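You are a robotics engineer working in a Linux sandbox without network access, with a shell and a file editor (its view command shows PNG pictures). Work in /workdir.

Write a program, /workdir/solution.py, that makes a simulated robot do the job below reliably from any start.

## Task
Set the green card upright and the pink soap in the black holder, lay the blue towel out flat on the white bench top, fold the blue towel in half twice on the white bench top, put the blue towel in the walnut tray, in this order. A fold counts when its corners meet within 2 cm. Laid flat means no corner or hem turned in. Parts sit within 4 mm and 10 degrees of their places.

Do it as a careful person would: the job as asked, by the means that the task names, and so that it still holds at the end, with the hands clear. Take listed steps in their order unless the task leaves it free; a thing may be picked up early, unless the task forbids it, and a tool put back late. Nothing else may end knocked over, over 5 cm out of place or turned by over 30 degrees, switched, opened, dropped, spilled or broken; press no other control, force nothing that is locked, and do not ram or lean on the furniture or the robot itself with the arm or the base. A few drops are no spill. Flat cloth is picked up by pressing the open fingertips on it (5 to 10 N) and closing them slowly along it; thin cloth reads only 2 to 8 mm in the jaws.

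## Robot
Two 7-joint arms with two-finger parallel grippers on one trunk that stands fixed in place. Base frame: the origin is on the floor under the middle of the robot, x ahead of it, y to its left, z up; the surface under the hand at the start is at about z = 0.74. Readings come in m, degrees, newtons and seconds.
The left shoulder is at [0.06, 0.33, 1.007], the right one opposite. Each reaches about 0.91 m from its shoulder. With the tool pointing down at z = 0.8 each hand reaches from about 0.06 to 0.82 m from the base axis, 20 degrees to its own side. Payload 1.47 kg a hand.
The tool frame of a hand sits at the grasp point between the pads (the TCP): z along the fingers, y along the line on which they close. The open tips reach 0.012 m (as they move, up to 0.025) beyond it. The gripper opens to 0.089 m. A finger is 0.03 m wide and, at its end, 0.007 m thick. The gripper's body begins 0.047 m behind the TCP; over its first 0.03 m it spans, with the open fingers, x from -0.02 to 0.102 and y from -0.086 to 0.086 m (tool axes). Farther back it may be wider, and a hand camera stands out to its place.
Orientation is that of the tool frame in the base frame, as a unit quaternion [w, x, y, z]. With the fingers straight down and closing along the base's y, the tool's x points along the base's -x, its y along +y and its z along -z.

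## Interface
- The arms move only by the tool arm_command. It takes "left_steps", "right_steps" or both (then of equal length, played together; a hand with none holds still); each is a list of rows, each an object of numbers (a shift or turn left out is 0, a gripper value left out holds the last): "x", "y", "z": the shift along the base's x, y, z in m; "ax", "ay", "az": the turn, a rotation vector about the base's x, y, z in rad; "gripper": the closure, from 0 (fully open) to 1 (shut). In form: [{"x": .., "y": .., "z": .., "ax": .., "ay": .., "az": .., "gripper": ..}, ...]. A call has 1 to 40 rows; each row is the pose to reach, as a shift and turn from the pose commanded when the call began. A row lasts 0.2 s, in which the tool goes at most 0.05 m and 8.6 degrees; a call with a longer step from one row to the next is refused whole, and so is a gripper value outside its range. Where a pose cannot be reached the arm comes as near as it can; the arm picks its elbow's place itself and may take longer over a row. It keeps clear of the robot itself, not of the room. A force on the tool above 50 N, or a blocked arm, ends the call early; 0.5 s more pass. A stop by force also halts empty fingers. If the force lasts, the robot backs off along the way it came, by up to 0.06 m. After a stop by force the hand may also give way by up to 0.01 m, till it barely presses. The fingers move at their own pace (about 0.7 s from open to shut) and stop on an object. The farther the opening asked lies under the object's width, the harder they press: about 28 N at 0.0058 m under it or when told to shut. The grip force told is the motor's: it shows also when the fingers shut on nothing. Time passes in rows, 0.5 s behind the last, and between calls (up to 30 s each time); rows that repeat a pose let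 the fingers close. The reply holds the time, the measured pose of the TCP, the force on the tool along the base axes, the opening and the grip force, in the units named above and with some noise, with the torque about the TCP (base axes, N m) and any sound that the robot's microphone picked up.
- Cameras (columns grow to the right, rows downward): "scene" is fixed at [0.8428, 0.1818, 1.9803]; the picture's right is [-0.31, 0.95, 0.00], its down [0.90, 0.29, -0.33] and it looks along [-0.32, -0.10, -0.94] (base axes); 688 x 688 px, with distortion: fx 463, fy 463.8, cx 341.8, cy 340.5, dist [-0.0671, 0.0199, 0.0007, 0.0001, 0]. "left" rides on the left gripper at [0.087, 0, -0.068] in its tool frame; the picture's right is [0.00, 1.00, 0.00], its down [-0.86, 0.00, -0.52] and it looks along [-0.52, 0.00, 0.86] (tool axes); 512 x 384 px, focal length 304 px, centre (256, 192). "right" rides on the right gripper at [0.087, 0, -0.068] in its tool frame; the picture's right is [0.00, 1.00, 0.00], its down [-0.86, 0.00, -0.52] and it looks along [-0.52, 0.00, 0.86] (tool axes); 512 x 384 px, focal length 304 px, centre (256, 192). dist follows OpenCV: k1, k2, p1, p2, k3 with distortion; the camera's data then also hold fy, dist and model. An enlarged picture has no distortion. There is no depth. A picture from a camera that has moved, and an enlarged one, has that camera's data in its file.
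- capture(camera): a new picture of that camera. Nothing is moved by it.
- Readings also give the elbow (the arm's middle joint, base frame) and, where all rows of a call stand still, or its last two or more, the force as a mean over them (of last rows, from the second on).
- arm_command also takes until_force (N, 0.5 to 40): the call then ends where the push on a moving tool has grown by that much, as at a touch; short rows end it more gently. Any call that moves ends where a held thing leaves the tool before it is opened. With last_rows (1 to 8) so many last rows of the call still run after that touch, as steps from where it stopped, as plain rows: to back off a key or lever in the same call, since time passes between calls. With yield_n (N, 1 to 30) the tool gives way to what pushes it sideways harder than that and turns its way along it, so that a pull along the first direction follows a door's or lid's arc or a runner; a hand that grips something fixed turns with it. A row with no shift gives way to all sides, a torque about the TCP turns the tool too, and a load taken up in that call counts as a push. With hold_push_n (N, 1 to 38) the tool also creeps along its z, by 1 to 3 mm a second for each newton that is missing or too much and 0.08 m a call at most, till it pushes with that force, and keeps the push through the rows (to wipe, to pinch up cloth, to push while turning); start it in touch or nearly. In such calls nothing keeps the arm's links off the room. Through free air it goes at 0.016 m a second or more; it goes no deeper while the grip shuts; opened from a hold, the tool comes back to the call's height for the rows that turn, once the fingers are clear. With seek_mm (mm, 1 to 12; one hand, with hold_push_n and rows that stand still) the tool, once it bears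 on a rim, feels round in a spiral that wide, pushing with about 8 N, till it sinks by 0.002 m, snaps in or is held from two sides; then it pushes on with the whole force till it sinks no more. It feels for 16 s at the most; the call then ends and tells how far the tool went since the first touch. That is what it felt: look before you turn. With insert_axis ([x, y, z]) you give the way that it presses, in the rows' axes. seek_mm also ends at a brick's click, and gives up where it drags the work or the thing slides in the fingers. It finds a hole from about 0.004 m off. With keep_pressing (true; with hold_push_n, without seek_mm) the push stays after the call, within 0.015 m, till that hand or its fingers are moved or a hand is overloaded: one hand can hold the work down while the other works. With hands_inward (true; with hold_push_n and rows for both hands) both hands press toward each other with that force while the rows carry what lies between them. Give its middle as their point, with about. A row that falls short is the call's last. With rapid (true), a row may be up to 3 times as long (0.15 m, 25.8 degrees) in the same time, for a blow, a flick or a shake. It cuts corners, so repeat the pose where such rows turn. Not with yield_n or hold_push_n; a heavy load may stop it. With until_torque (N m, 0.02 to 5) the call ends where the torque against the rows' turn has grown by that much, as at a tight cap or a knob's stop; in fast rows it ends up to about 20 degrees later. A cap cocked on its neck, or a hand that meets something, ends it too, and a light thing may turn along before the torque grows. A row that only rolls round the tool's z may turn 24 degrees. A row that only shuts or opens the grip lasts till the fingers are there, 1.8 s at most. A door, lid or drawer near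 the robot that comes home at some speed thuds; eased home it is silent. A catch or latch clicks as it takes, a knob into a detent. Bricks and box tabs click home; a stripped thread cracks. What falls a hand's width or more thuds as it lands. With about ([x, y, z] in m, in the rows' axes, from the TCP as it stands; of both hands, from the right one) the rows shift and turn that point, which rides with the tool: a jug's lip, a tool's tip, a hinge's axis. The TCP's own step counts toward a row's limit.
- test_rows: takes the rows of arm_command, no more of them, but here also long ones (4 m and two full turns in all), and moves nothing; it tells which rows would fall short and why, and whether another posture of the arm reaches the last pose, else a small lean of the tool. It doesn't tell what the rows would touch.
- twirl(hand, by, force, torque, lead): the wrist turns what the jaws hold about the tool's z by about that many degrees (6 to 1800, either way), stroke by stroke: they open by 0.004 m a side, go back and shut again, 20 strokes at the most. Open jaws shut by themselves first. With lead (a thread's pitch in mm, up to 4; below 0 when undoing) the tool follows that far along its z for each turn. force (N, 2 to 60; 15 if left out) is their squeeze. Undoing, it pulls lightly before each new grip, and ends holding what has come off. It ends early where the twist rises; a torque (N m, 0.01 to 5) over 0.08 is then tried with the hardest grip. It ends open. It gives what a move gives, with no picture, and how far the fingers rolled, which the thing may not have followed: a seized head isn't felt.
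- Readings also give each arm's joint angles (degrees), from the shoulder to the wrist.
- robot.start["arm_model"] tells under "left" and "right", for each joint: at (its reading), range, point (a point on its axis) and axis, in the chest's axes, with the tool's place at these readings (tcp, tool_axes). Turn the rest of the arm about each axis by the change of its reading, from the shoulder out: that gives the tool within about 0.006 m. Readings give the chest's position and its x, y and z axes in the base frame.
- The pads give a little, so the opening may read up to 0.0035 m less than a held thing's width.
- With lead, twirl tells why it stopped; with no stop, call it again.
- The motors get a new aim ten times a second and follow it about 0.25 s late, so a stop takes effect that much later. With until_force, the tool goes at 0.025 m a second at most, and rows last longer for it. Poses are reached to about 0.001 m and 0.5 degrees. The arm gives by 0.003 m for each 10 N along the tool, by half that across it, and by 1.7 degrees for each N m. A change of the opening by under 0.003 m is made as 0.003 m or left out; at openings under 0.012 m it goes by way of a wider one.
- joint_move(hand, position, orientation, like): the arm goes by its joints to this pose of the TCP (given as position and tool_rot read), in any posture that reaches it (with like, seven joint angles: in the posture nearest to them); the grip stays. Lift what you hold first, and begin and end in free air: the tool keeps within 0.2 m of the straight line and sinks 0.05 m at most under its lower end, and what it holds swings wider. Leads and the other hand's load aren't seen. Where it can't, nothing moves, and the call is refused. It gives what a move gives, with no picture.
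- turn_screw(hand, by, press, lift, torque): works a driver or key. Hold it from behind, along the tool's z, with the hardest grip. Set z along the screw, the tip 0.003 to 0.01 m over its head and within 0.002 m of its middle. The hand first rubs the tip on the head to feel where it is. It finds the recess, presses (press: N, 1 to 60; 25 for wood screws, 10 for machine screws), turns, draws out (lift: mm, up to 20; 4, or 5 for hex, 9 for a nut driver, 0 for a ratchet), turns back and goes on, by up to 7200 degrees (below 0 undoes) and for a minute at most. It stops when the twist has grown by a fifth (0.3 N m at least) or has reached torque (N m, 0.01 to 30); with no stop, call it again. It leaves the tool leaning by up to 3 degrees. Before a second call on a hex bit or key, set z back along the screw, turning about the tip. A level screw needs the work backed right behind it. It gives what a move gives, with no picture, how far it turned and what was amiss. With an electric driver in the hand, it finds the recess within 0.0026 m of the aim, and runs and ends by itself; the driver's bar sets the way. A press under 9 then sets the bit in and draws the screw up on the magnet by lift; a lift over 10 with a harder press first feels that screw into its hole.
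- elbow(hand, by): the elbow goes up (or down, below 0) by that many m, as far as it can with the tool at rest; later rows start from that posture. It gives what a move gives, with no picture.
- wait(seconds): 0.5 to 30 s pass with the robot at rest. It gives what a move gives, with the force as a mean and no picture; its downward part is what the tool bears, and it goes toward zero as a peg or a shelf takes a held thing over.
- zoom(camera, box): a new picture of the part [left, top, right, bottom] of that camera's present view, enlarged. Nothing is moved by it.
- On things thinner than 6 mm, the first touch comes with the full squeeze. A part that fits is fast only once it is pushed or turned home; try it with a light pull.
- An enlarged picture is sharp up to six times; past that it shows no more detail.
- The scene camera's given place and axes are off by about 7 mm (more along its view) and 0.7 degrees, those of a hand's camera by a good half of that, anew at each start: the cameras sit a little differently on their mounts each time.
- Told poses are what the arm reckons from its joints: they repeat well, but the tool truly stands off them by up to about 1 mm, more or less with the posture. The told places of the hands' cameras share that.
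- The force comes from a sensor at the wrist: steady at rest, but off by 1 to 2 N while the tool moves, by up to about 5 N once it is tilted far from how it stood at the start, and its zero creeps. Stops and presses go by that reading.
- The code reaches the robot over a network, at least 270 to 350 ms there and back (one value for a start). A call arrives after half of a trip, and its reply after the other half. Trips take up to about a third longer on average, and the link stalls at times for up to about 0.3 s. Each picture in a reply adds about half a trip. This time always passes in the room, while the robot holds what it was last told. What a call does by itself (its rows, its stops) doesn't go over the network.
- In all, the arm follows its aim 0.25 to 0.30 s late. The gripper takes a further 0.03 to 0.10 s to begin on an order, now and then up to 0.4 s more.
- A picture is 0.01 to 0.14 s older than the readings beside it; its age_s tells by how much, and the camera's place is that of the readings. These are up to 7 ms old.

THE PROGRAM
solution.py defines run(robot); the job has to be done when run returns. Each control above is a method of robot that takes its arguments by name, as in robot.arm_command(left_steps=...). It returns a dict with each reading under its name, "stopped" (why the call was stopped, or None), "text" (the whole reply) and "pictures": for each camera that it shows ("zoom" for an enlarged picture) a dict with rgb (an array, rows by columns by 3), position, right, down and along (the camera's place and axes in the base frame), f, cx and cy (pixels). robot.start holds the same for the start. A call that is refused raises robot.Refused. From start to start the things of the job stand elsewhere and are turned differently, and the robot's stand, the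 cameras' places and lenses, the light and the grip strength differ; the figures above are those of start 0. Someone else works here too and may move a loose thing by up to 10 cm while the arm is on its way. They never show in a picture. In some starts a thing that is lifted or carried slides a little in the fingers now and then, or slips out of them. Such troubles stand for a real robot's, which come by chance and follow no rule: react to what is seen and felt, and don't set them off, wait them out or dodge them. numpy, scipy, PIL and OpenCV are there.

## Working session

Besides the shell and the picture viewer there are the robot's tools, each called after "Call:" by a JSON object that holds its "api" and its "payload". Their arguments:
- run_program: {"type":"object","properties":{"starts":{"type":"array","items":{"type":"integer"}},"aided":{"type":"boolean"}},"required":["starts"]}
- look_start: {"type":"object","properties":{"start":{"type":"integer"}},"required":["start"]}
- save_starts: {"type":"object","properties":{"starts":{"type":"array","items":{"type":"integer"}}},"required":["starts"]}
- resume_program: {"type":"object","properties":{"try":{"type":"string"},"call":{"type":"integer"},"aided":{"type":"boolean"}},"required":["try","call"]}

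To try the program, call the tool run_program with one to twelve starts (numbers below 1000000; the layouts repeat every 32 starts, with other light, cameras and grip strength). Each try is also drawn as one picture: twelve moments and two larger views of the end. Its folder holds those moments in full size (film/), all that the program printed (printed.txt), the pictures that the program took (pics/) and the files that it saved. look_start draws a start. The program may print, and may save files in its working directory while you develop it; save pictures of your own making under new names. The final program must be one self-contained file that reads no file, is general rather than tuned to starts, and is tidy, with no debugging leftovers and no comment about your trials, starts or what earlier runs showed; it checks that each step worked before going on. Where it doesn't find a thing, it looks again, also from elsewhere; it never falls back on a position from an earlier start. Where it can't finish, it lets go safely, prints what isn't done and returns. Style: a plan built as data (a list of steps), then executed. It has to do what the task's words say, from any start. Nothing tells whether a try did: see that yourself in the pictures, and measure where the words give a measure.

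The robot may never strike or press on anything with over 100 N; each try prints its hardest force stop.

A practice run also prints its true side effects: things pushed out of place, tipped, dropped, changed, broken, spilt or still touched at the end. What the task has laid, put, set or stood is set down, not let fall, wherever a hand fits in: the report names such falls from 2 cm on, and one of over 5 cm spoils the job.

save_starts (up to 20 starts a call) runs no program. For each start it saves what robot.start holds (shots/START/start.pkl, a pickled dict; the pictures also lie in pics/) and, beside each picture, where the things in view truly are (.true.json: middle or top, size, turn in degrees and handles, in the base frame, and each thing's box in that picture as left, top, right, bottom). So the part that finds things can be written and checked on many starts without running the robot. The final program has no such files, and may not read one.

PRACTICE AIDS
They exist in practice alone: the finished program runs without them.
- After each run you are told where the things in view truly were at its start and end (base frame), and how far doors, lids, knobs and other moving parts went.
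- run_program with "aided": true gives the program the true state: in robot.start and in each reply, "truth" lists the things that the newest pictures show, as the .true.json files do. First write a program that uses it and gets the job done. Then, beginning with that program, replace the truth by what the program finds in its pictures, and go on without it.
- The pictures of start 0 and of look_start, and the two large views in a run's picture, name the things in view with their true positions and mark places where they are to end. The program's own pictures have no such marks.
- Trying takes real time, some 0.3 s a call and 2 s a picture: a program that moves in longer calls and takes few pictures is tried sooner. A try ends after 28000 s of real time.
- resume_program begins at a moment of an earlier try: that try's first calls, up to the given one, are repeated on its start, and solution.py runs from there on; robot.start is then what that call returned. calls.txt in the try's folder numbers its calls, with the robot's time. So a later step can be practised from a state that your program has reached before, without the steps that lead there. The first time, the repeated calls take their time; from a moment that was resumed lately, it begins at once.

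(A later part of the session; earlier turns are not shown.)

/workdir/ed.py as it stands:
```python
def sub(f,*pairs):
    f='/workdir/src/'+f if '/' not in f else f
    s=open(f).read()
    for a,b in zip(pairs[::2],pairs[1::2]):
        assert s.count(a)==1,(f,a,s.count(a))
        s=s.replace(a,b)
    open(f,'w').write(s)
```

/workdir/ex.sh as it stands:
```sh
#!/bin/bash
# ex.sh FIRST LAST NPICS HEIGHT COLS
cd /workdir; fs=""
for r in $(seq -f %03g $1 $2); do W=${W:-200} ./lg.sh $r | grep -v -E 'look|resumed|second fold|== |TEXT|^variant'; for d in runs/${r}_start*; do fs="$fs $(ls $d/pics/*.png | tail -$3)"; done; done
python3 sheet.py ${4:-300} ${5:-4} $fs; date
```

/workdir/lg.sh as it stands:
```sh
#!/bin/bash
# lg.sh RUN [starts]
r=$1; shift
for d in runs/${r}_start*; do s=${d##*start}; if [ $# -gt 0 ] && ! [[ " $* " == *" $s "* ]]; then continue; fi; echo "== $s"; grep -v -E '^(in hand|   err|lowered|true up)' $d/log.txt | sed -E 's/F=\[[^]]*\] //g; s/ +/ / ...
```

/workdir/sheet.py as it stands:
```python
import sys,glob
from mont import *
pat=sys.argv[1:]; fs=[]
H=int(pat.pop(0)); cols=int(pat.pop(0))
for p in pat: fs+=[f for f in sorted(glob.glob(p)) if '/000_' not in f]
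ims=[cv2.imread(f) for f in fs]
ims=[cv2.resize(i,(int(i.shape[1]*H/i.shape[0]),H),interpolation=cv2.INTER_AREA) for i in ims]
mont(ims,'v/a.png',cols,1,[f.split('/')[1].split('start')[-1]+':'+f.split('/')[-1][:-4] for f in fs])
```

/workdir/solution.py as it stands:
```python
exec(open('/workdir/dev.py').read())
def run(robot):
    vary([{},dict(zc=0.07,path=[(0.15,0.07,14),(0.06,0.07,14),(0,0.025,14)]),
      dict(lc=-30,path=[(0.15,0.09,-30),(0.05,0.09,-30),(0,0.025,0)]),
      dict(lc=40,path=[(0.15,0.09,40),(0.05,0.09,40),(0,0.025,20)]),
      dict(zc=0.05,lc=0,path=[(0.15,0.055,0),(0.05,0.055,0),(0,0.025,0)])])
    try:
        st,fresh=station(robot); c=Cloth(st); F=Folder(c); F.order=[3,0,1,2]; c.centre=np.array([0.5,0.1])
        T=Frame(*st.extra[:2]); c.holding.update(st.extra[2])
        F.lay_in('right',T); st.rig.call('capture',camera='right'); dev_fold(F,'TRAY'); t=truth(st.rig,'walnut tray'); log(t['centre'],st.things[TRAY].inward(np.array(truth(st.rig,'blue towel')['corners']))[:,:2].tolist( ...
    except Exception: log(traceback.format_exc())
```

View /workdir/v/a.png

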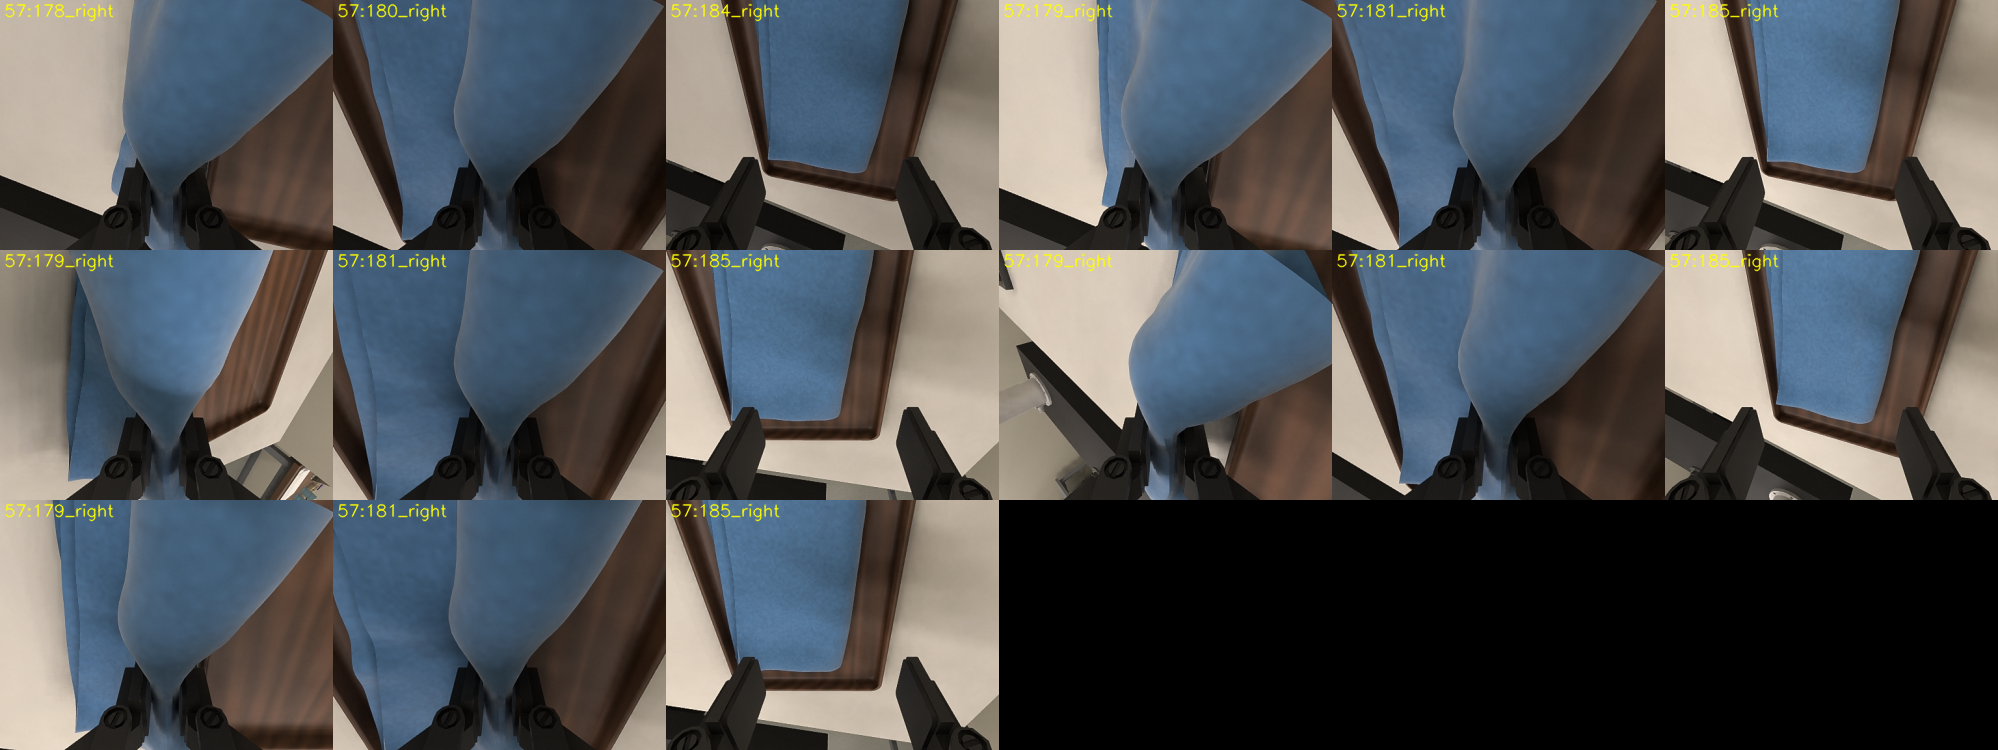

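```bash
cd /workdir; python3 - <<'E'
from ed import sub
sub('/workdir/solution.py',"""[{},dict(zc=0.07,path=[(0.15,0.07,14),(0.06,0.07,14),(0,0.025,14)]),
      dict(lc=-30,path=[(0.15,0.09,-30),(0.05,0.09,-30),(0,0.025,0)]),
      dict(lc=40,path=[(0.15,0.09,40),(0.05,0.09,40),(0,0.025,20)]),
      dict(zc=0.05,lc=0,path=[(0.15,0.055,0),(0.05,0.055,0),(0,0.025,0)])]""",
"""[dict(lc=-50,path=[(0.15,0.09,-50),(0.04,0.09,-50),(-0.015,0.025,0)]),
 dict(lc=-30,path=[(0.15,0.09,-30),(0.04,0.09,-30),(0.0,0.045,-30),(-0.015,0.025,0)]),
 dict(lc=-10,zc=0.075,path=[(0.15,0.075,-40),(0.04,0.075,-40),(0.0,0.045,-35),(-0.015,0.022,-10)])]""",
 ".tolist())",".round(3).tolist())")
E
echo 0 > variant
```

```text
(no output)
```

Call:
{"api": "resume_program", "payload": {"try": "077_start57", "call": 138, "aided": true}}

```text
start 57: the program ran to its end; ended at 327 s after 8 calls; force stops 0; side effects: none; picture: runs/084_start57/film.png
truly, at the start (base frame, m): black holder middle [0.454, 0.364, 0.755], turned 7.0 degrees; green card middle [0.608, 0.286, 0.783], turned -75.0 degrees; pink soap middle [0.418, 0.2, 0.749], turned -164.0 degrees; blue towel middle [0.457, 0.03, 0.761], its own corners [[0.387, 0.034, 0.743], [0.47, -0.077, 0.743], [0.591, 0.126, 0.743], [0.344, 0.035, 0.766]], 28% lying open; white bench top top [0.629, 0.0, 0.74], turned -90.0 degrees; tray top [0.563, -0.332, 0.745], turned -75.0 degrees; cream card middle [0.648, 0.297, 0.783], turned -75.0 degrees; oak card rack middle [0.649, 0.297, 0.751], turned -75.0 degrees; red card middle [0.689, 0.309, 0.783], turned -75.0 degrees; walnut tray middle [0.563, -0.332, 0.752], turned -75.0 degrees
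truly, at the end (base frame, m): black holder middle [0.454, 0.364, 0.755], turned 7.0 degrees; green card middle [0.45, 0.398, 0.791], turned 7.0 degrees; pink soap middle [0.456, 0.346, 0.765], turned -173.0 degrees; blue towel middle [0.572, -0.336, 0.759], its own corners [[0.67, -0.264, 0.754], [0.677, -0.267, 0.759], [0.679, -0.28, 0.764], [0.673, -0.269, 0.748]], 25% lying open; white bench top top [0.629, 0.0, 0.74], turned -90.0 degrees; tray top [0.563, -0.332, 0.745], turned -75.0 degrees; walnut tray middle [0.563, -0.332, 0.752], turned -75.0 degrees; lint roller middle [0.879, -0.52, 0.766], turned -70.0 degrees
```

Call:
{"api": "resume_program", "payload": {"try": "077_start57", "call": 138, "aided": true}}

```text
start 57: the program ran to its end; ended at 326 s after 8 calls; force stops 0; side effects: none; picture: runs/085_start57/film.png
truly, at the start (base frame, m): black holder middle [0.454, 0.364, 0.755], turned 7.0 degrees; green card middle [0.608, 0.286, 0.783], turned -75.0 degrees; pink soap middle [0.418, 0.2, 0.749], turned -164.0 degrees; blue towel middle [0.457, 0.03, 0.761], its own corners [[0.387, 0.034, 0.743], [0.47, -0.077, 0.743], [0.591, 0.126, 0.743], [0.344, 0.035, 0.766]], 28% lying open; white bench top top [0.629, 0.0, 0.74], turned -90.0 degrees; tray top [0.563, -0.332, 0.745], turned -75.0 degrees; cream card middle [0.648, 0.297, 0.783], turned -75.0 degrees; oak card rack middle [0.649, 0.297, 0.751], turned -75.0 degrees; red card middle [0.689, 0.309, 0.783], turned -75.0 degrees; walnut tray middle [0.563, -0.332, 0.752], turned -75.0 degrees
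truly, at the end (base frame, m): black holder middle [0.454, 0.364, 0.755], turned 7.0 degrees; green card middle [0.45, 0.398, 0.791], turned 7.0 degrees; pink soap middle [0.456, 0.346, 0.765], turned -173.0 degrees; blue towel middle [0.571, -0.335, 0.758], its own corners [[0.659, -0.251, 0.755], [0.669, -0.257, 0.758], [0.672, -0.269, 0.765], [0.668, -0.256, 0.748]], 26% lying open; white bench top top [0.629, 0.0, 0.74], turned -90.0 degrees; tray top [0.563, -0.332, 0.745], turned -75.0 degrees; walnut tray middle [0.563, -0.332, 0.752], turned -75.0 degrees; lint roller middle [0.879, -0.52, 0.766], turned -70.0 degrees
```

Call:
{"api": "resume_program", "payload": {"try": "077_start57", "call": 138, "aided": true}}

```text
start 57: the program ran to its end; ended at 327 s after 8 calls; force stops 0; side effects: none; picture: runs/086_start57/film.png
truly, at the start (base frame, m): black holder middle [0.454, 0.364, 0.755], turned 7.0 degrees; green card middle [0.608, 0.286, 0.783], turned -75.0 degrees; pink soap middle [0.418, 0.2, 0.749], turned -164.0 degrees; blue towel middle [0.457, 0.03, 0.761], its own corners [[0.387, 0.034, 0.743], [0.47, -0.077, 0.743], [0.591, 0.126, 0.743], [0.344, 0.035, 0.766]], 28% lying open; white bench top top [0.629, 0.0, 0.74], turned -90.0 degrees; tray top [0.563, -0.332, 0.745], turned -75.0 degrees; cream card middle [0.648, 0.297, 0.783], turned -75.0 degrees; oak card rack middle [0.649, 0.297, 0.751], turned -75.0 degrees; red card middle [0.689, 0.309, 0.783], turned -75.0 degrees; walnut tray middle [0.563, -0.332, 0.752], turned -75.0 degrees
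truly, at the end (base frame, m): black holder middle [0.454, 0.364, 0.755], turned 7.0 degrees; green card middle [0.45, 0.398, 0.791], turned 7.0 degrees; pink soap middle [0.456, 0.346, 0.765], turned -173.0 degrees; blue towel middle [0.568, -0.331, 0.757], its own corners [[0.649, -0.239, 0.755], [0.66, -0.244, 0.757], [0.662, -0.254, 0.765], [0.658, -0.242, 0.748]], 26% lying open; white bench top top [0.629, 0.0, 0.74], turned -90.0 degrees; tray top [0.563, -0.332, 0.745], turned -75.0 degrees; walnut tray middle [0.563, -0.332, 0.752], turned -75.0 degrees; lint roller middle [0.879, -0.52, 0.766], turned -70.0 degrees
```

```bash
cd /workdir; W=260 ./ex.sh 84 86 1 250 6
```

```text
{'lc': -50, 'path': [(0.15, 0.09, -50), (0.04, 0.09, -50), (-0.015, 0.025, 0)]}
[316 rt29] down layers [[0, 0], [0, 9], [3, 18], [-18, 47]] z [5, 3, 16, 3] # [3, 0, 1, 2] SPREAD 50.8 open 0.13 top 0.854
[320 rt48] down layers [[0, 0], [-1, 5], [5, 0], [-35, 39]] z [8, 14, 19, 31] # [3, 0, 1, 2] SPREAD 55.9 open 0.2 top 0.805
[326 rt60] TRAY layers [[0, 0], [-2, 6], [4, 1], [3, -12]] z [8, 14, 19, 24] # [3, 0, 1, 2] SPREAD 18.4 open 0.25 top 0.791
[0.563, -0.332, 0.752] [[0.092, -0.099], [0.123, 0.036], [-0.092, 0.085], [-0.113, -0.052]]
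{'lc': -30, 'path': [(0.15, 0.09, -30), (0.04, 0.09, -30), (0.0, 0.045, -30), (-0.015, 0.025, 0)]}
[315 rt24] down layers [[0, 0], [-7, 13], [-1, 4], [-1, 4]] z [3, 7, 10, 21] # [3, 0, 1, 2] SPREAD 14.9 open 0.13 top 0.863
[320 rt45] down layers [[0, 0], [-6, 7], [1, -2], [1, -15]] z [8, 15, 18, 25] # [3, 0, 1, 2] SPREAD 23.0 open 0.2 top 0.808
[326 rt57] TRAY layers [[0, 0], [-7, 7], [1, -1], [0, -14]] z [8, 15, 18, 25] # [3, 0, 1, 2] SPREAD 22.2 open 0.26 top 0.785
[0.563, -0.332, 0.752] [[0.097, -0.092], [0.117, 0.049], [-0.099, 0.081], [-0.112, -0.059]]
{'lc': -10, 'zc': 0.075, 'path': [(0.15, 0.075, -40), (0.04, 0.075, -40), (0.0, 0.045, -35), (-0.015, 0.022, -10)]}
[316 rt28] down layers [[0, 0], [-8, 12], [-1, 2], [-3, -6]] z [3, 9, 9, 17] # [3, 0, 1, 2] SPREAD 18.0 open 0.13 top 0.851
[320 rt48] down layers [[0, 0], [-8, 5], [2, -4], [1, -14]] z [8, 15, 17, 25] # [3, 0, 1, 2] SPREAD 21.3 open 0.2 top 0.817
[326 rt67] TRAY layers [[0, 0], [-8, 5], [1, -2], [1, -13]] z [8, 15, 17, 25] # [3, 0, 1, 2] SPREAD 19.8 open 0.26 top 0.787
[0.563, -0.332, 0.752] [[0.104, -0.078], [0.111, 0.065], [-0.104, 0.08], [-0.114, -0.061]]
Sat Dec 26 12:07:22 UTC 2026
```

```bash
cd /workdir; cat src/c_view.py src/d_shape.py; cat t15.py
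```

```text
# ---------------------------------------------------------------- pictures

class View:
    """A picture with its camera."""

    def __init__(self, picture):
        self.rgb = np.ascontiguousarray(picture["rgb"])
        self.position = np.array(picture["position"], float)
        told = np.column_stack([picture["right"], picture["down"], picture["along"]])
        self.axes = Rotation.from_matrix(told).as_matrix()
        self.focal = np.array([picture["f"], picture.get("fy", picture["f"])], float)
        self.centre = np.array([picture["cx"], picture["cy"]], float) - 0.5
        self.dist = np.array(picture["dist"], float) if "dist" in picture else None
        self.size = np.array(self.rgb.shape[1::-1])
        self.clear = np.ones(self.rgb.shape[:2], np.uint8)
        self.cast = np.ones(3)

    def hide(self, points):
        """Marks the part of the picture that a convex solid covers."""
        hull = cv2.convexHull(np.round(np.clip(self.project(points), -1e4, 1e4)).astype(np.int32))
        cv2.fillConvexPoly(self.clear, hull, 0)

    @cached_property
    def colour(self):
        """The picture smoothed and freed of its colour cast."""
        return (cv2.GaussianBlur(self.rgb.astype(np.float32), (0, 0), 0.8) + 4.0) / self.cast.astype(np.float32)

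    @cached_property
    def red(self):
        return np.log(self.colour[..., 0] / self.colour[..., 1])

    @cached_property
    def blue(self):
        return np.log(self.colour[..., 2] / self.colour[..., 1])

    @cached_property
    def shade(self):
        """Brightness as a share of the brightness round about."""
        bright = self.colour.max(-1)
        step = max(1, round(0.006 * self.focal[0] * abs(self.axes[2, 2]) / (self.position[2] - TOP)))
        coarse = cv2.resize(bright, tuple((self.size // step).tolist()), interpolation=cv2.INTER_AREA)
        around = ndimage.gaussian_filter(ndimage.grey_closing(coarse, 25, mode="nearest"), 3, mode="nearest")
        return bright / cv2.resize(around, tuple(self.size.tolist()))

    def read(self, image, points):
        pixels = self.project(points)
        return ndimage.map_coordinates(image, [pixels[..., 1], pixels[..., 0]], output=np.float32, order=1)

    def project(self, points):
        local = (np.asarray(points, float) - self.position) @ self.axes
        flat = local[..., :2] / np.maximum(local[..., 2:], 1e-4)
        if self.dist is not None:
            k1, k2, p1, p2, k3 = self.dist
            x, y = flat[..., 0], flat[..., 1]
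            r2 = np.minimum(x * x + y * y, 1.5)
            radial = 1 + r2 * (k1 + r2 * (k2 + r2 * k3))
            flat = np.stack([x * radial + 2 * p1 * x * y + p2 * (r2 + 2 * x * x),
                             y * radial + p1 * (r2 + 2 * y * y) + 2 * p2 * x * y], -1)
        return flat * self.focal + self.centre

    def rays(self, pixels):
        flat = (np.asarray(pixels, float) - self.centre) / self.focal
        if self.dist is not None:
            flat = cv2.undistortPoints(flat.reshape(-1, 1, 2), np.eye(3), self.dist).reshape(flat.shape)
        return np.concatenate([flat, np.ones_like(flat[..., :1])], -1) @ self.axes.T

    def onto(self, pixels, z):
        """Where the rays of these pixels meet the level z."""
        rays = self.rays(pixels)
        return self.position + rays * ((z - self.position[2]) / rays[..., 2:])

    def inside(self, pixels, margin=0):
        return np.all((pixels >= margin) & (pixels <= self.size - 1 - margin), -1)


class Grid:
    """A level raster: columns run along x and rows along y."""

    def __init__(self, low, high, cell):
        self.low, self.cell = np.array(low, float), cell
        self.shape = tuple(np.ceil((np.array(high) - self.low) / cell).astype(int)[::-1])

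    def place(self, cells):
        return self.low + np.asarray(cells, float) * self.cell

    def index(self, xy):
        return (np.asarray(xy, float)[..., :2] - self.low) / self.cell

    def places(self, mask):
        return self.place(np.argwhere(mask)[:, ::-1])

    def read(self, image, xy, order=1, outside=0.0):
        cells = self.index(xy)
        return ndimage.map_coordinates(image, [np.atleast_1d(cells[..., 1]), np.atleast_1d(cells[..., 0])],
                                       output=np.float32, order=order, cval=outside)

    def from_above(self, view, z, image=None):
        """The picture laid onto the level z, and where it has pixels."""
        rows, columns = np.mgrid[:self.shape[0], :self.shape[1]]
        points = np.dstack([self.place(np.dstack([columns, rows])), np.full(self.shape, z)])
        pixels = view.project(points).astype(np.float32)
        laid = cv2.remap(view.rgb if image is None else image, pixels[..., 0], pixels[..., 1], cv2.INTER_LINEAR)
        return laid, view.inside(pixels)


class Bench:
    """The bench top's rectangle."""

    SIZE = np.array([0.69, 1.39])

    def __init__(self, view):
        grid = Grid((-0.1, -1.5), (1.4, 1.5), 0.005)
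        laid, seen = grid.from_above(view, TOP)
        light = laid.mean(-1) / np.percentile(laid[seen], 85)
        seen = ndimage.binary_erosion(seen, iterations=5)
        depth, length = np.round(self.SIZE / grid.cell).astype(int)
        rises = [np.clip(4 * ndimage.gaussian_filter(light, 1.6, order=order), -0.2, 0.2) * seen
                 for order in ((0, 1), (1, 0))]
        sides, ends = np.cumsum(rises[0], 0), np.cumsum(rises[1], 1)
        sides, ends = sides[length:] - sides[:-length], ends[:, depth:] - ends[:, :-depth]
        score = sides[:, :-depth] - 0.3 * sides[:, depth:] + ends[:-length] - ends[length:]
        self.low = grid.place(np.unravel_index(np.argmax(score), score.shape)[::-1])

    @property
    def high(self):
        return self.low + self.SIZE

    def margin(self, points):
        """How far inside the edge these points lie."""
        xy = np.asarray(points)[..., :2]
        return np.minimum(xy - self.low, self.high - xy).min(-1)


class Eyes:
    """The three cameras, with what has been learnt of their colour casts and mounts."""

    FINGERTIPS = np.array([[0.0124, -0.0506, 0.012], [0.0124, 0.0506, 0.012]])

    def __init__(self, rig, pictures):
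        self.rig = rig
        self.whole = {camera: View(picture) for camera, picture in pictures.items()}
        self.mount = {h: rig.tool(h).inverse() @ Frame(self.whole[h].position, self.whole[h].axes) for h in HANDS}
        self.cast = {camera: np.ones(3) for camera in pictures}
        self.offset = {camera: np.zeros(3) for camera in pictures}

    def correct(self, camera, view):
        view.cast = self.cast[camera]
        if camera == "scene":
            view.position = view.position + self.offset[camera]
            for solid in self.rig.solids("left") + self.rig.solids("right"):
                view.hide(solid)
            return view
        tool, opening = self.rig.tool(camera), self.rig.opening(camera)
        view.position = view.position + tool.axes @ self.offset[camera]
        for side in (-1, 1):
            inner, tip = side * (opening / 2 - 0.001), tip_reach(opening) + 0.001
            end = box_corners([(-0.017, inner, -0.035), (0.017, inner + side * 0.011, tip)])
            knuckle = box_corners([(-0.02, inner, -0.045), (0.02, inner + side * 0.035, -0.028)])
            view.hide(tool.outward(np.vstack([end, knuckle])))
        return view

    def look(self, camera, points=None):
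        """A new picture, enlarged to the part that holds these points."""
        if points is None:
            return self.correct(camera, View(self.rig.call("capture", camera=camera)["pictures"][camera]))
        whole = copy(self.whole[camera])
        if camera in HANDS:
            frame = self.rig.tool(camera) @ self.mount[camera]
            whole.position, whole.axes = frame.origin, frame.axes
        pixels = np.clip(whole.project(points), 0, whole.size)
        size = whole.size * np.clip(np.max(np.ptp(pixels, axis=0) / whole.size), 1 / 6, 1.0)
        low = np.clip((pixels.min(0) + pixels.max(0) - size) / 2, 0, whole.size - size)
        reply = self.rig.call("zoom", camera=camera, box=np.round(np.r_[low, low + size]).astype(int).tolist())
        return self.correct(camera, View(reply["pictures"]["zoom"]))

    def balance(self, camera, view, points):
        """Takes the colour seen at these points for white."""
        pixels = np.round(view.project(points)).astype(int)
        columns, rows = pixels[view.inside(pixels)].T
        white = np.median(view.rgb[rows, columns], axis=0) + 4.0
        self.cast[camera] = white / white[1]

    def gauge(self, hand, view):
        """Finds the camera's true place on the hand from the open fingertips, seen against the bare bench."""
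        tool, rays = self.rig.tool(hand), []
        for tip in self.FINGERTIPS:
            low = np.round(view.project(tool.outward(tip))).astype(int) - [45, 35]
            part = view.rgb[low[1]:low[1] + 70, low[0]:low[0] + 90].max(-1).astype(np.float32)
            part = cv2.resize(part, None, fx=4, fy=4, interpolation=cv2.INTER_LINEAR)
            labels = ndimage.label(part < (np.percentile(part, 2) + np.median(part)) / 2)[0]
            dark = labels == np.argmax(np.bincount(labels[-1, 60:-60], minlength=2)[1:]) + 1
            top = np.argmax(dark.sum(1) > 24)
            if not 8 < top < 260 or not 40 < dark[top + 7].sum() < 120:
                return False
            pixel = np.array([np.argwhere(dark[top + 2:top + 8])[:, 1].mean() + 0.5, top]) / 4 - 0.5 + low
            rays.append(unit(view.rays(pixel) @ tool.axes))
        normals = np.array([np.eye(3) - np.outer(ray, ray) for ray in rays])
        gaps = np.einsum("nij,nj->ni", normals, self.FINGERTIPS - tool.inward(view.position))
        offset = np.linalg.solve(normals.sum(0), gaps.sum(0))
        if np.linalg.norm(offset) > 0.025 or np.abs(normals @ offset - gaps).max() > 0.0015:
            return False
        self.offset[hand] = self.offset[hand] + offset
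        return True


# ---------------------------------------------------------------- rigid things

def pinkness(view):
    hue = np.clip(np.minimum(view.red / 0.3, (view.blue + 0.07) / 0.12), 0.0, 1.0) * (view.red < 0.7)
    return hue * np.clip(view.shade / 0.45, 0.0, 1.0) ** 2


def greenness(view):
    return np.clip(np.minimum(0.05 - view.red, -view.blue) / 0.28, 0.0, 1.0)


def blueness(view):
    return np.clip(np.minimum((view.blue - view.red) / 0.66, view.blue / 0.25), 0.0, 1.0)


def darkness(view):
    return np.clip(1.3 * (1.0 - view.shade), 0.0, None)


def brownness(view):
    return np.clip((view.red - view.blue) / 0.28, 0.0, 1.0)


def ray_hits(eye, points, box):
    spans = (box[:, None] - eye) / (points - eye + 1e-12)
    return spans.min(0).max(1) < spans.max(0).min(1)


class Shape:
    """A rigid thing as a set of boxes, with the colour that sets it off."""

    LEVEL = (0.05, 0.05, 1e-5, 1e-5, 1e-5, 1.0)
    REACHES = (0.016, 0.012, 0.008, 0.004, 0.003, 0.002, 0.002)

    def __init__(self, name, boxes, colour, rounding=0.0, period=180, enough=0.5):
        self.name, self.colour = name, colour
        self.rounding, self.period, self.enough = rounding, period, enough
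        self.boxes = np.array(boxes, float)
        self.bounds = np.array([self.boxes[:, 0].min(0), self.boxes[:, 1].max(0)])
        self.size = self.bounds[1] - self.bounds[0]
        self.edges = [self.box_edges(box + [[rounding], [-rounding]]) for box in self.boxes]

    def corners(self, frame, margin=0.0):
        return frame.outward(box_corners(self.bounds + [[-margin, -margin, 0.0], [margin, margin, 0.0]]))

    def points(self, frame):
        return frame.outward(np.vstack([edges[0] for edges in self.edges]))

    def box_edges(self, box):
        """Points along a box's edges, each with the normals of the two faces that meet there."""
        rows = []
        for axis, i, j in product(range(3), (0, 1), (0, 1)):
            first, second = (axis + 1) % 3, (axis + 2) % 3
            count = max(3, int(40 * (box[1, axis] - box[0, axis]) / self.size.max()))
            for along in np.linspace(box[0, axis], box[1, axis], count + 2)[1:-1]:
                row = np.zeros((3, 3))
                row[0, [axis, first, second]] = along, box[i, first], box[j, second]
                row[1, first], row[2, second] = 2 * i - 1, 2 * j - 1
                rows.append(row)
        return np.array(rows).transpose(1, 0, 2)

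    def outline(self, view, frame):
        """Points of the outline as the camera sees it, and their outward normals, in the thing's own axes."""
        eye = frame.inward(view.position)
        found = []
        for index, (points, first, second) in enumerate(self.edges):
            a, b = np.sum((points - eye) * first, 1), np.sum((points - eye) * second, 1)
            normals = first * np.abs(b)[:, None] + second * np.abs(a)[:, None]
            normals /= np.linalg.norm(normals, axis=1, keepdims=True) + 1e-12
            points = points + self.rounding * normals
            keep = a * b < 0
            for other in np.delete(self.boxes, index, 0):
                keep &= ~ray_hits(eye, points + 0.0005 * normals, other)
            found.append(np.hstack([points, normals])[keep])
        return np.hsplit(np.vstack(found), 2)

    def fit(self, view, frame, image, freedom=LEVEL):
        """Draws the outline onto the picture's edges. Returns the frame and the share of the outline that lies on them."""
        pixel = np.linalg.norm(frame.origin - view.position) / view.focal[0]
        moved, share = np.zeros(6), 0.0
        for reach in self.REACHES:
            points, normals = self.outline(view, frame)
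            count = max(4, int(2 * reach / pixel))
            offsets = np.arange(-count - 2, count + 3) * pixel / 2
            lines = frame.outward(points[:, None] + offsets[:, None] * normals[:, None])
            profile, seen = view.read(image, lines), view.read(view.clear, lines) > 0.99
            fall = (profile[:, :-4] - profile[:, 4:]) * (seen[:, :-4] & seen[:, 4:])
            offsets, rows = offsets[2:-2], np.arange(len(points))
            best = offsets[np.argmax(fall * (1 - 0.4 * np.abs(offsets) / offsets[-1]), 1)]
            peak = np.maximum(fall, 0) ** 2 * (np.abs(offsets - best[:, None]) < 1.6 * pixel) + 1e-12
            gaps = peak @ offsets / peak.sum(1)
            strength = np.clip((fall[rows, np.searchsorted(offsets, best)] - 0.06) / 0.12, 0.0, 1.0)
            if strength.sum() < 8:
                return frame, 0.0
            slopes = np.hstack([normals, np.cross(points, normals)])
            step, stiffness = np.zeros(6), (0.001 / np.array(freedom)) ** 2
            for scale in (reach, reach / 3, max(reach / 6, pixel)):
                weights = strength / (1 + ((gaps - slopes @ step) / scale) ** 2)
                step = np.linalg.solve(slopes.T * weights @ slopes + np.diag(stiffness),
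                                       slopes.T @ (weights * gaps) - stiffness * moved)
            frame, moved = frame @ Frame(step[:3], turn(step[3:])), moved + step
            on_edge = strength * (np.abs(gaps - slopes @ step) < max(0.001, 1.2 * pixel))
            share = on_edge.sum() / max(seen[:, count + 2].sum(), 0.35 * len(points))
        return frame, share

    def likeness(self, view, frame, colour):
        """How well the picture's colours suit the thing in that place, up to 1."""
        points = frame.outward(np.random.default_rng(0).uniform(*self.bounds, (200, 3)))
        seen = view.read(view.clear, points) > 0.99
        return min(1.0, view.read(colour, points)[seen].sum() / max(seen.sum(), 60) / 0.4)

    def guesses(self, view, colour, z, bench):
        """Frames on the picture's patches that have about this thing's colour and size."""
        labels = cv2.connectedComponents(cv2.dilate(((colour > 0.5) * view.clear).astype(np.uint8), None))[1]
        for label, part in enumerate(ndimage.find_objects(labels), 1):
            pixels = np.argwhere(labels[part] == label)[:, ::-1] + [part[1].start, part[0].start]
            if len(pixels) < 30:
                continue
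            places = view.onto(pixels, z + self.bounds[:, 2].mean())[:, :2]
            places = places[(bench.margin(places) > 0.008) & (view.rays(pixels)[:, 2] < 0)]
            if len(places) < 30:
                continue
            middle, sides, angle = cv2.minAreaRect(places.astype(np.float32))
            if 0.5 < max(sides) / self.size.max() < 1.9:
                yield from (Frame.level(at_height(middle, z), angle + yaw) for yaw in (0, 90))

    def find(self, view, z, bench, last=None):
        """The thing's frame where it shows in the picture, standing on the level z, or None."""
        colour = self.colour(view)
        guesses = [Frame.level(at_height(last.origin, z), last.yaw)] if last else []
        best, best_share = None, self.enough
        for guess in guesses + list(self.guesses(view, colour, z, bench)):
            frame, share = self.fit(view, guess, colour)
            share *= self.likeness(view, frame, colour)
            if share > best_share and bench.margin(frame.origin) > 0.02:
                best, best_share = frame, share
        return best


class Hollow(Shape):
    """The floor of a hollow, as far as its rim lets it show."""

    REACHES = (0.009, 0.006, 0.003, 0.002)

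    def outline(self, view, frame):
        eye, found = frame.inward(view.position), []
        for axis, side in product((0, 1), (0, 1)):
            normal = (2 * side - 1) * np.eye(3)[axis]
            line = np.linspace(*self.bounds, 24)[3:-3]
            line[:, axis] = self.bounds[side, axis]
            line[:, 2] = self.bounds[int((eye - line[0]) @ normal > 0), 2]
            found += [np.r_[point, normal] for point in line]
        return np.hsplit(np.array(found), 2)


class Holder(Shape):
    """A dark plate with a slot between two bars, and a pale recess with a rim."""

    SLOT = np.array([0.0, 0.0322, 0.016])
    RECESS = np.array([0.0, -0.018, 0.016])
    FLOOR = Hollow("recess", [RECESS + [(-0.0286, -0.0186, 0.0), (0.0286, 0.0186, 0.006)]], None)
    REACHES = (0.008, 0.006, 0.004, 0.003, 0.002, 0.002)

    def find(self, view, z, bench, last=None):
        frame = super().find(view, z, bench, last)
        if not frame or view.read(pinkness(view), frame.outward([self.RECESS]))[0] > 0.3:
            return frame
        closer, share = self.FLOOR.fit(view, frame, view.shade, self.LEVEL[:5] + (0.01,))
        return closer if share > 0.7 else frame

    def pattern(self, xy):
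        """1 where the holder is dark from above, 0 in the recess and around it."""
        plate, recess = np.abs(xy) < self.size[:2] / 2, np.abs(xy - self.RECESS[:2]) < [0.028, 0.018]
        return (plate.all(-1) & ~recess.all(-1)).astype(np.float32)

    def likeness(self, view, frame, colour):
        xy = np.array(list(product(np.arange(-0.064, 0.066, 0.004), np.arange(-0.058, 0.06, 0.004))))
        points = frame.outward(np.insert(xy, 2, 0.018, axis=1))
        seen = view.read(view.clear, points) > 0.99
        if seen.mean() < 0.3:
            return 0.0
        return min(1.0, np.corrcoef(self.pattern(xy[seen]), view.read(colour, points[seen]))[0, 1] / 0.75) ** 3

    def guesses(self, view, colour, z, bench):
        grid = Grid(bench.low - 0.05, bench.high + 0.05, 0.003)
        laid, seen = grid.from_above(view, z + 0.018, np.where(view.clear, colour, np.float32(0.5)))
        laid = np.where(seen & (bench.margin(grid.places(seen | True)) > 0).reshape(grid.shape), laid, 0.2)
        square = np.dstack(np.meshgrid(*[np.arange(-23, 24) * grid.cell] * 2))
        peaks = []
        for yaw in range(0, 360, 10):
            template = self.pattern(square @ turn(UP * math.radians(yaw))[:2, :2])
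            match = cv2.matchTemplate(laid.astype(np.float32), template, cv2.TM_CCOEFF)
            match *= np.maximum(cv2.matchTemplate(laid.astype(np.float32), template, cv2.TM_CCOEFF_NORMED), 0)
            _, score, _, cell = cv2.minMaxLoc(match)
            peaks.append((score, yaw, cell))
        return [Frame.level(at_height(grid.place(np.add(cell, 23)), z), yaw) for _, yaw, cell in sorted(peaks)[-4:]]


HOLDER = Holder("black holder", [[(-0.052, -0.046, 0.0), (0.052, 0.046, 0.016)],
                                 [(-0.052, 0.0184, 0.0), (0.052, 0.046, 0.03)],
                                 [(-0.033, -0.041, 0.016), (0.033, 0.005, 0.022)]], darkness, period=360, enough=0.3)
CARD = Shape("green card", [[(-0.045, -0.001, 0.0), (0.045, 0.001, 0.07)]], greenness)
SLOTTED_CARD = Shape("green card", [[(-0.045, -0.001, 0.014), (0.045, 0.001, 0.07)]], greenness)
SUNK_SOAP = Shape("pink soap", [[(-0.0275, -0.0175, 0.002), (0.0275, 0.0175, 0.019)]], pinkness, rounding=0.003)
SOAP = Shape("pink soap", [[(-0.0275, -0.0175, 0.0), (0.0275, 0.0175, 0.019)]], pinkness, rounding=0.003)
TRAY = Shape("walnut tray", [[(-0.155, -0.1125, 0.0), (0.155, 0.1125, 0.024)]], brownness, enough=0.3)
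exec(open('/workdir/dev.py').read())
from lay import layout, rect
import sys
def log(*a): pass
START=pickle.load(open('shots/0/start.pkl','rb'))
class FakeRobot:
    class Refused(Exception): pass
    def __init__(s): s.start=dict(START)
def fake(s):
    T=layout(s); st=Station.__new__(Station); st.rig=Rig(FakeRobot()); st.eyes=None
    st.bench=Bench.__new__(Bench); st.bench.low=np.array(T['white bench top']['top'][:2])-Bench.SIZE/2
    tr=T.get('walnut tray') or T['tray']; c=tr.get('centre',tr.get('top')); H=T['black holder']; G=T['green card']
    st.things={HOLDER:Frame.level(at_height(H['centre'],TOP),H['yaw']),TRAY:Frame.level(at_height(c,TOP),tr['yaw'] if abs(wrap(tr['yaw'],180))<45 else tr['yaw']+90)}
    rc=np.array(G['centre'][:2])+0.042*direction(G['yaw']+90)
    if 'oak card rack' in T: rc=T['oak card rack']['centre']
    st.clutter=Frame.level(at_height(rc,TOP),G['yaw']).outward([(x,y,0) for x in np.arange(-0.05,0.051,0.006) for y in np.arange(-0.063,0.064,0.006)])[:,:2]
    st.held={}; st.pinching={}; st.heap=np.zeros((0,2)); return st
def canvas(st,S=190):
    im=np.full((int(1.1*S),int(1.5*S),3),255,np.uint8); y0=st.bench.low[1]+0.695
    P=lambda p: np.round(np.stack([(0.75+y0-np.asarray(p)[...,1])*S,(1.07-np.asarray(p)[...,0])*S],-1)).astype(np.int32)
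    cv2.fillPoly(im,[P(rect(st.bench.low+Bench.SIZE/2,Bench.SIZE,0))],(225,225,225))
    for sh,col in((HOLDER,(0,0,0)),(TRAY,(30,60,120))): cv2.fillPoly(im,[P(rect(st.things[sh].origin,sh.size,st.things[sh].yaw))],col)
    cv2.fillPoly(im,[cv2.convexHull(P(st.clutter))],(0,150,200))
    for sy,col in((0.33,(0,160,0)),(-0.33,(0,0,255))): cv2.circle(im,tuple(P([0.06,sy]).tolist()),4,col,-1)
    cv2.rectangle(im,(0,0),(im.shape[1]-1,im.shape[0]-1),(0,0,0),1); return im,P
def save(ims):
    ims+=[ims[0]*0]*(-len(ims)%6); cv2.imwrite('v/a.png',np.vstack([np.hstack(ims[i:i+6]) for i in range(0,len(ims),6)]))
if __name__=='__main__':
    ims=[]
    for s in range(32):
        st=fake(s); t=time.time(); S=Spreader(Cloth(st)); S.choose_site(); S.doubts={h:0 for h in HANDS}
        im,P=canvas(st); cv2.polylines(im,[P(rect(S.site.origin,(LENGTH,WIDTH),S.site.yaw))],True,(255,120,0),1); txt=f'{s}'
        for h,col in(('left',(0,160,0)),('right',(0,0,255))):
            c,f=S.trail_site(h); a,b=P(f.outward([(0.22,0,0),(-0.25,0,0)])).tolist(); cv2.arrowedLine(im,a,b,col,1,cv2.LINE_AA); txt+=' %.1f'%c
        for span,col in((0.40,(200,0,200)),):
            an,way,w,f=S.wide_site(span); cv2.polylines(im,[P(rect(f.origin,(0.28,w),f.yaw))],True,col,1); cv2.circle(im,P(f.outward((0.14*way,SIDE[an]*w/2,0))).tolist(),4,col,-1)
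        cv2.putText(im,txt+' t%.1f'%(time.time()-t),(2,12),0,0.45,(0,0,0),1); ims.append(im)
    save(ims)
```

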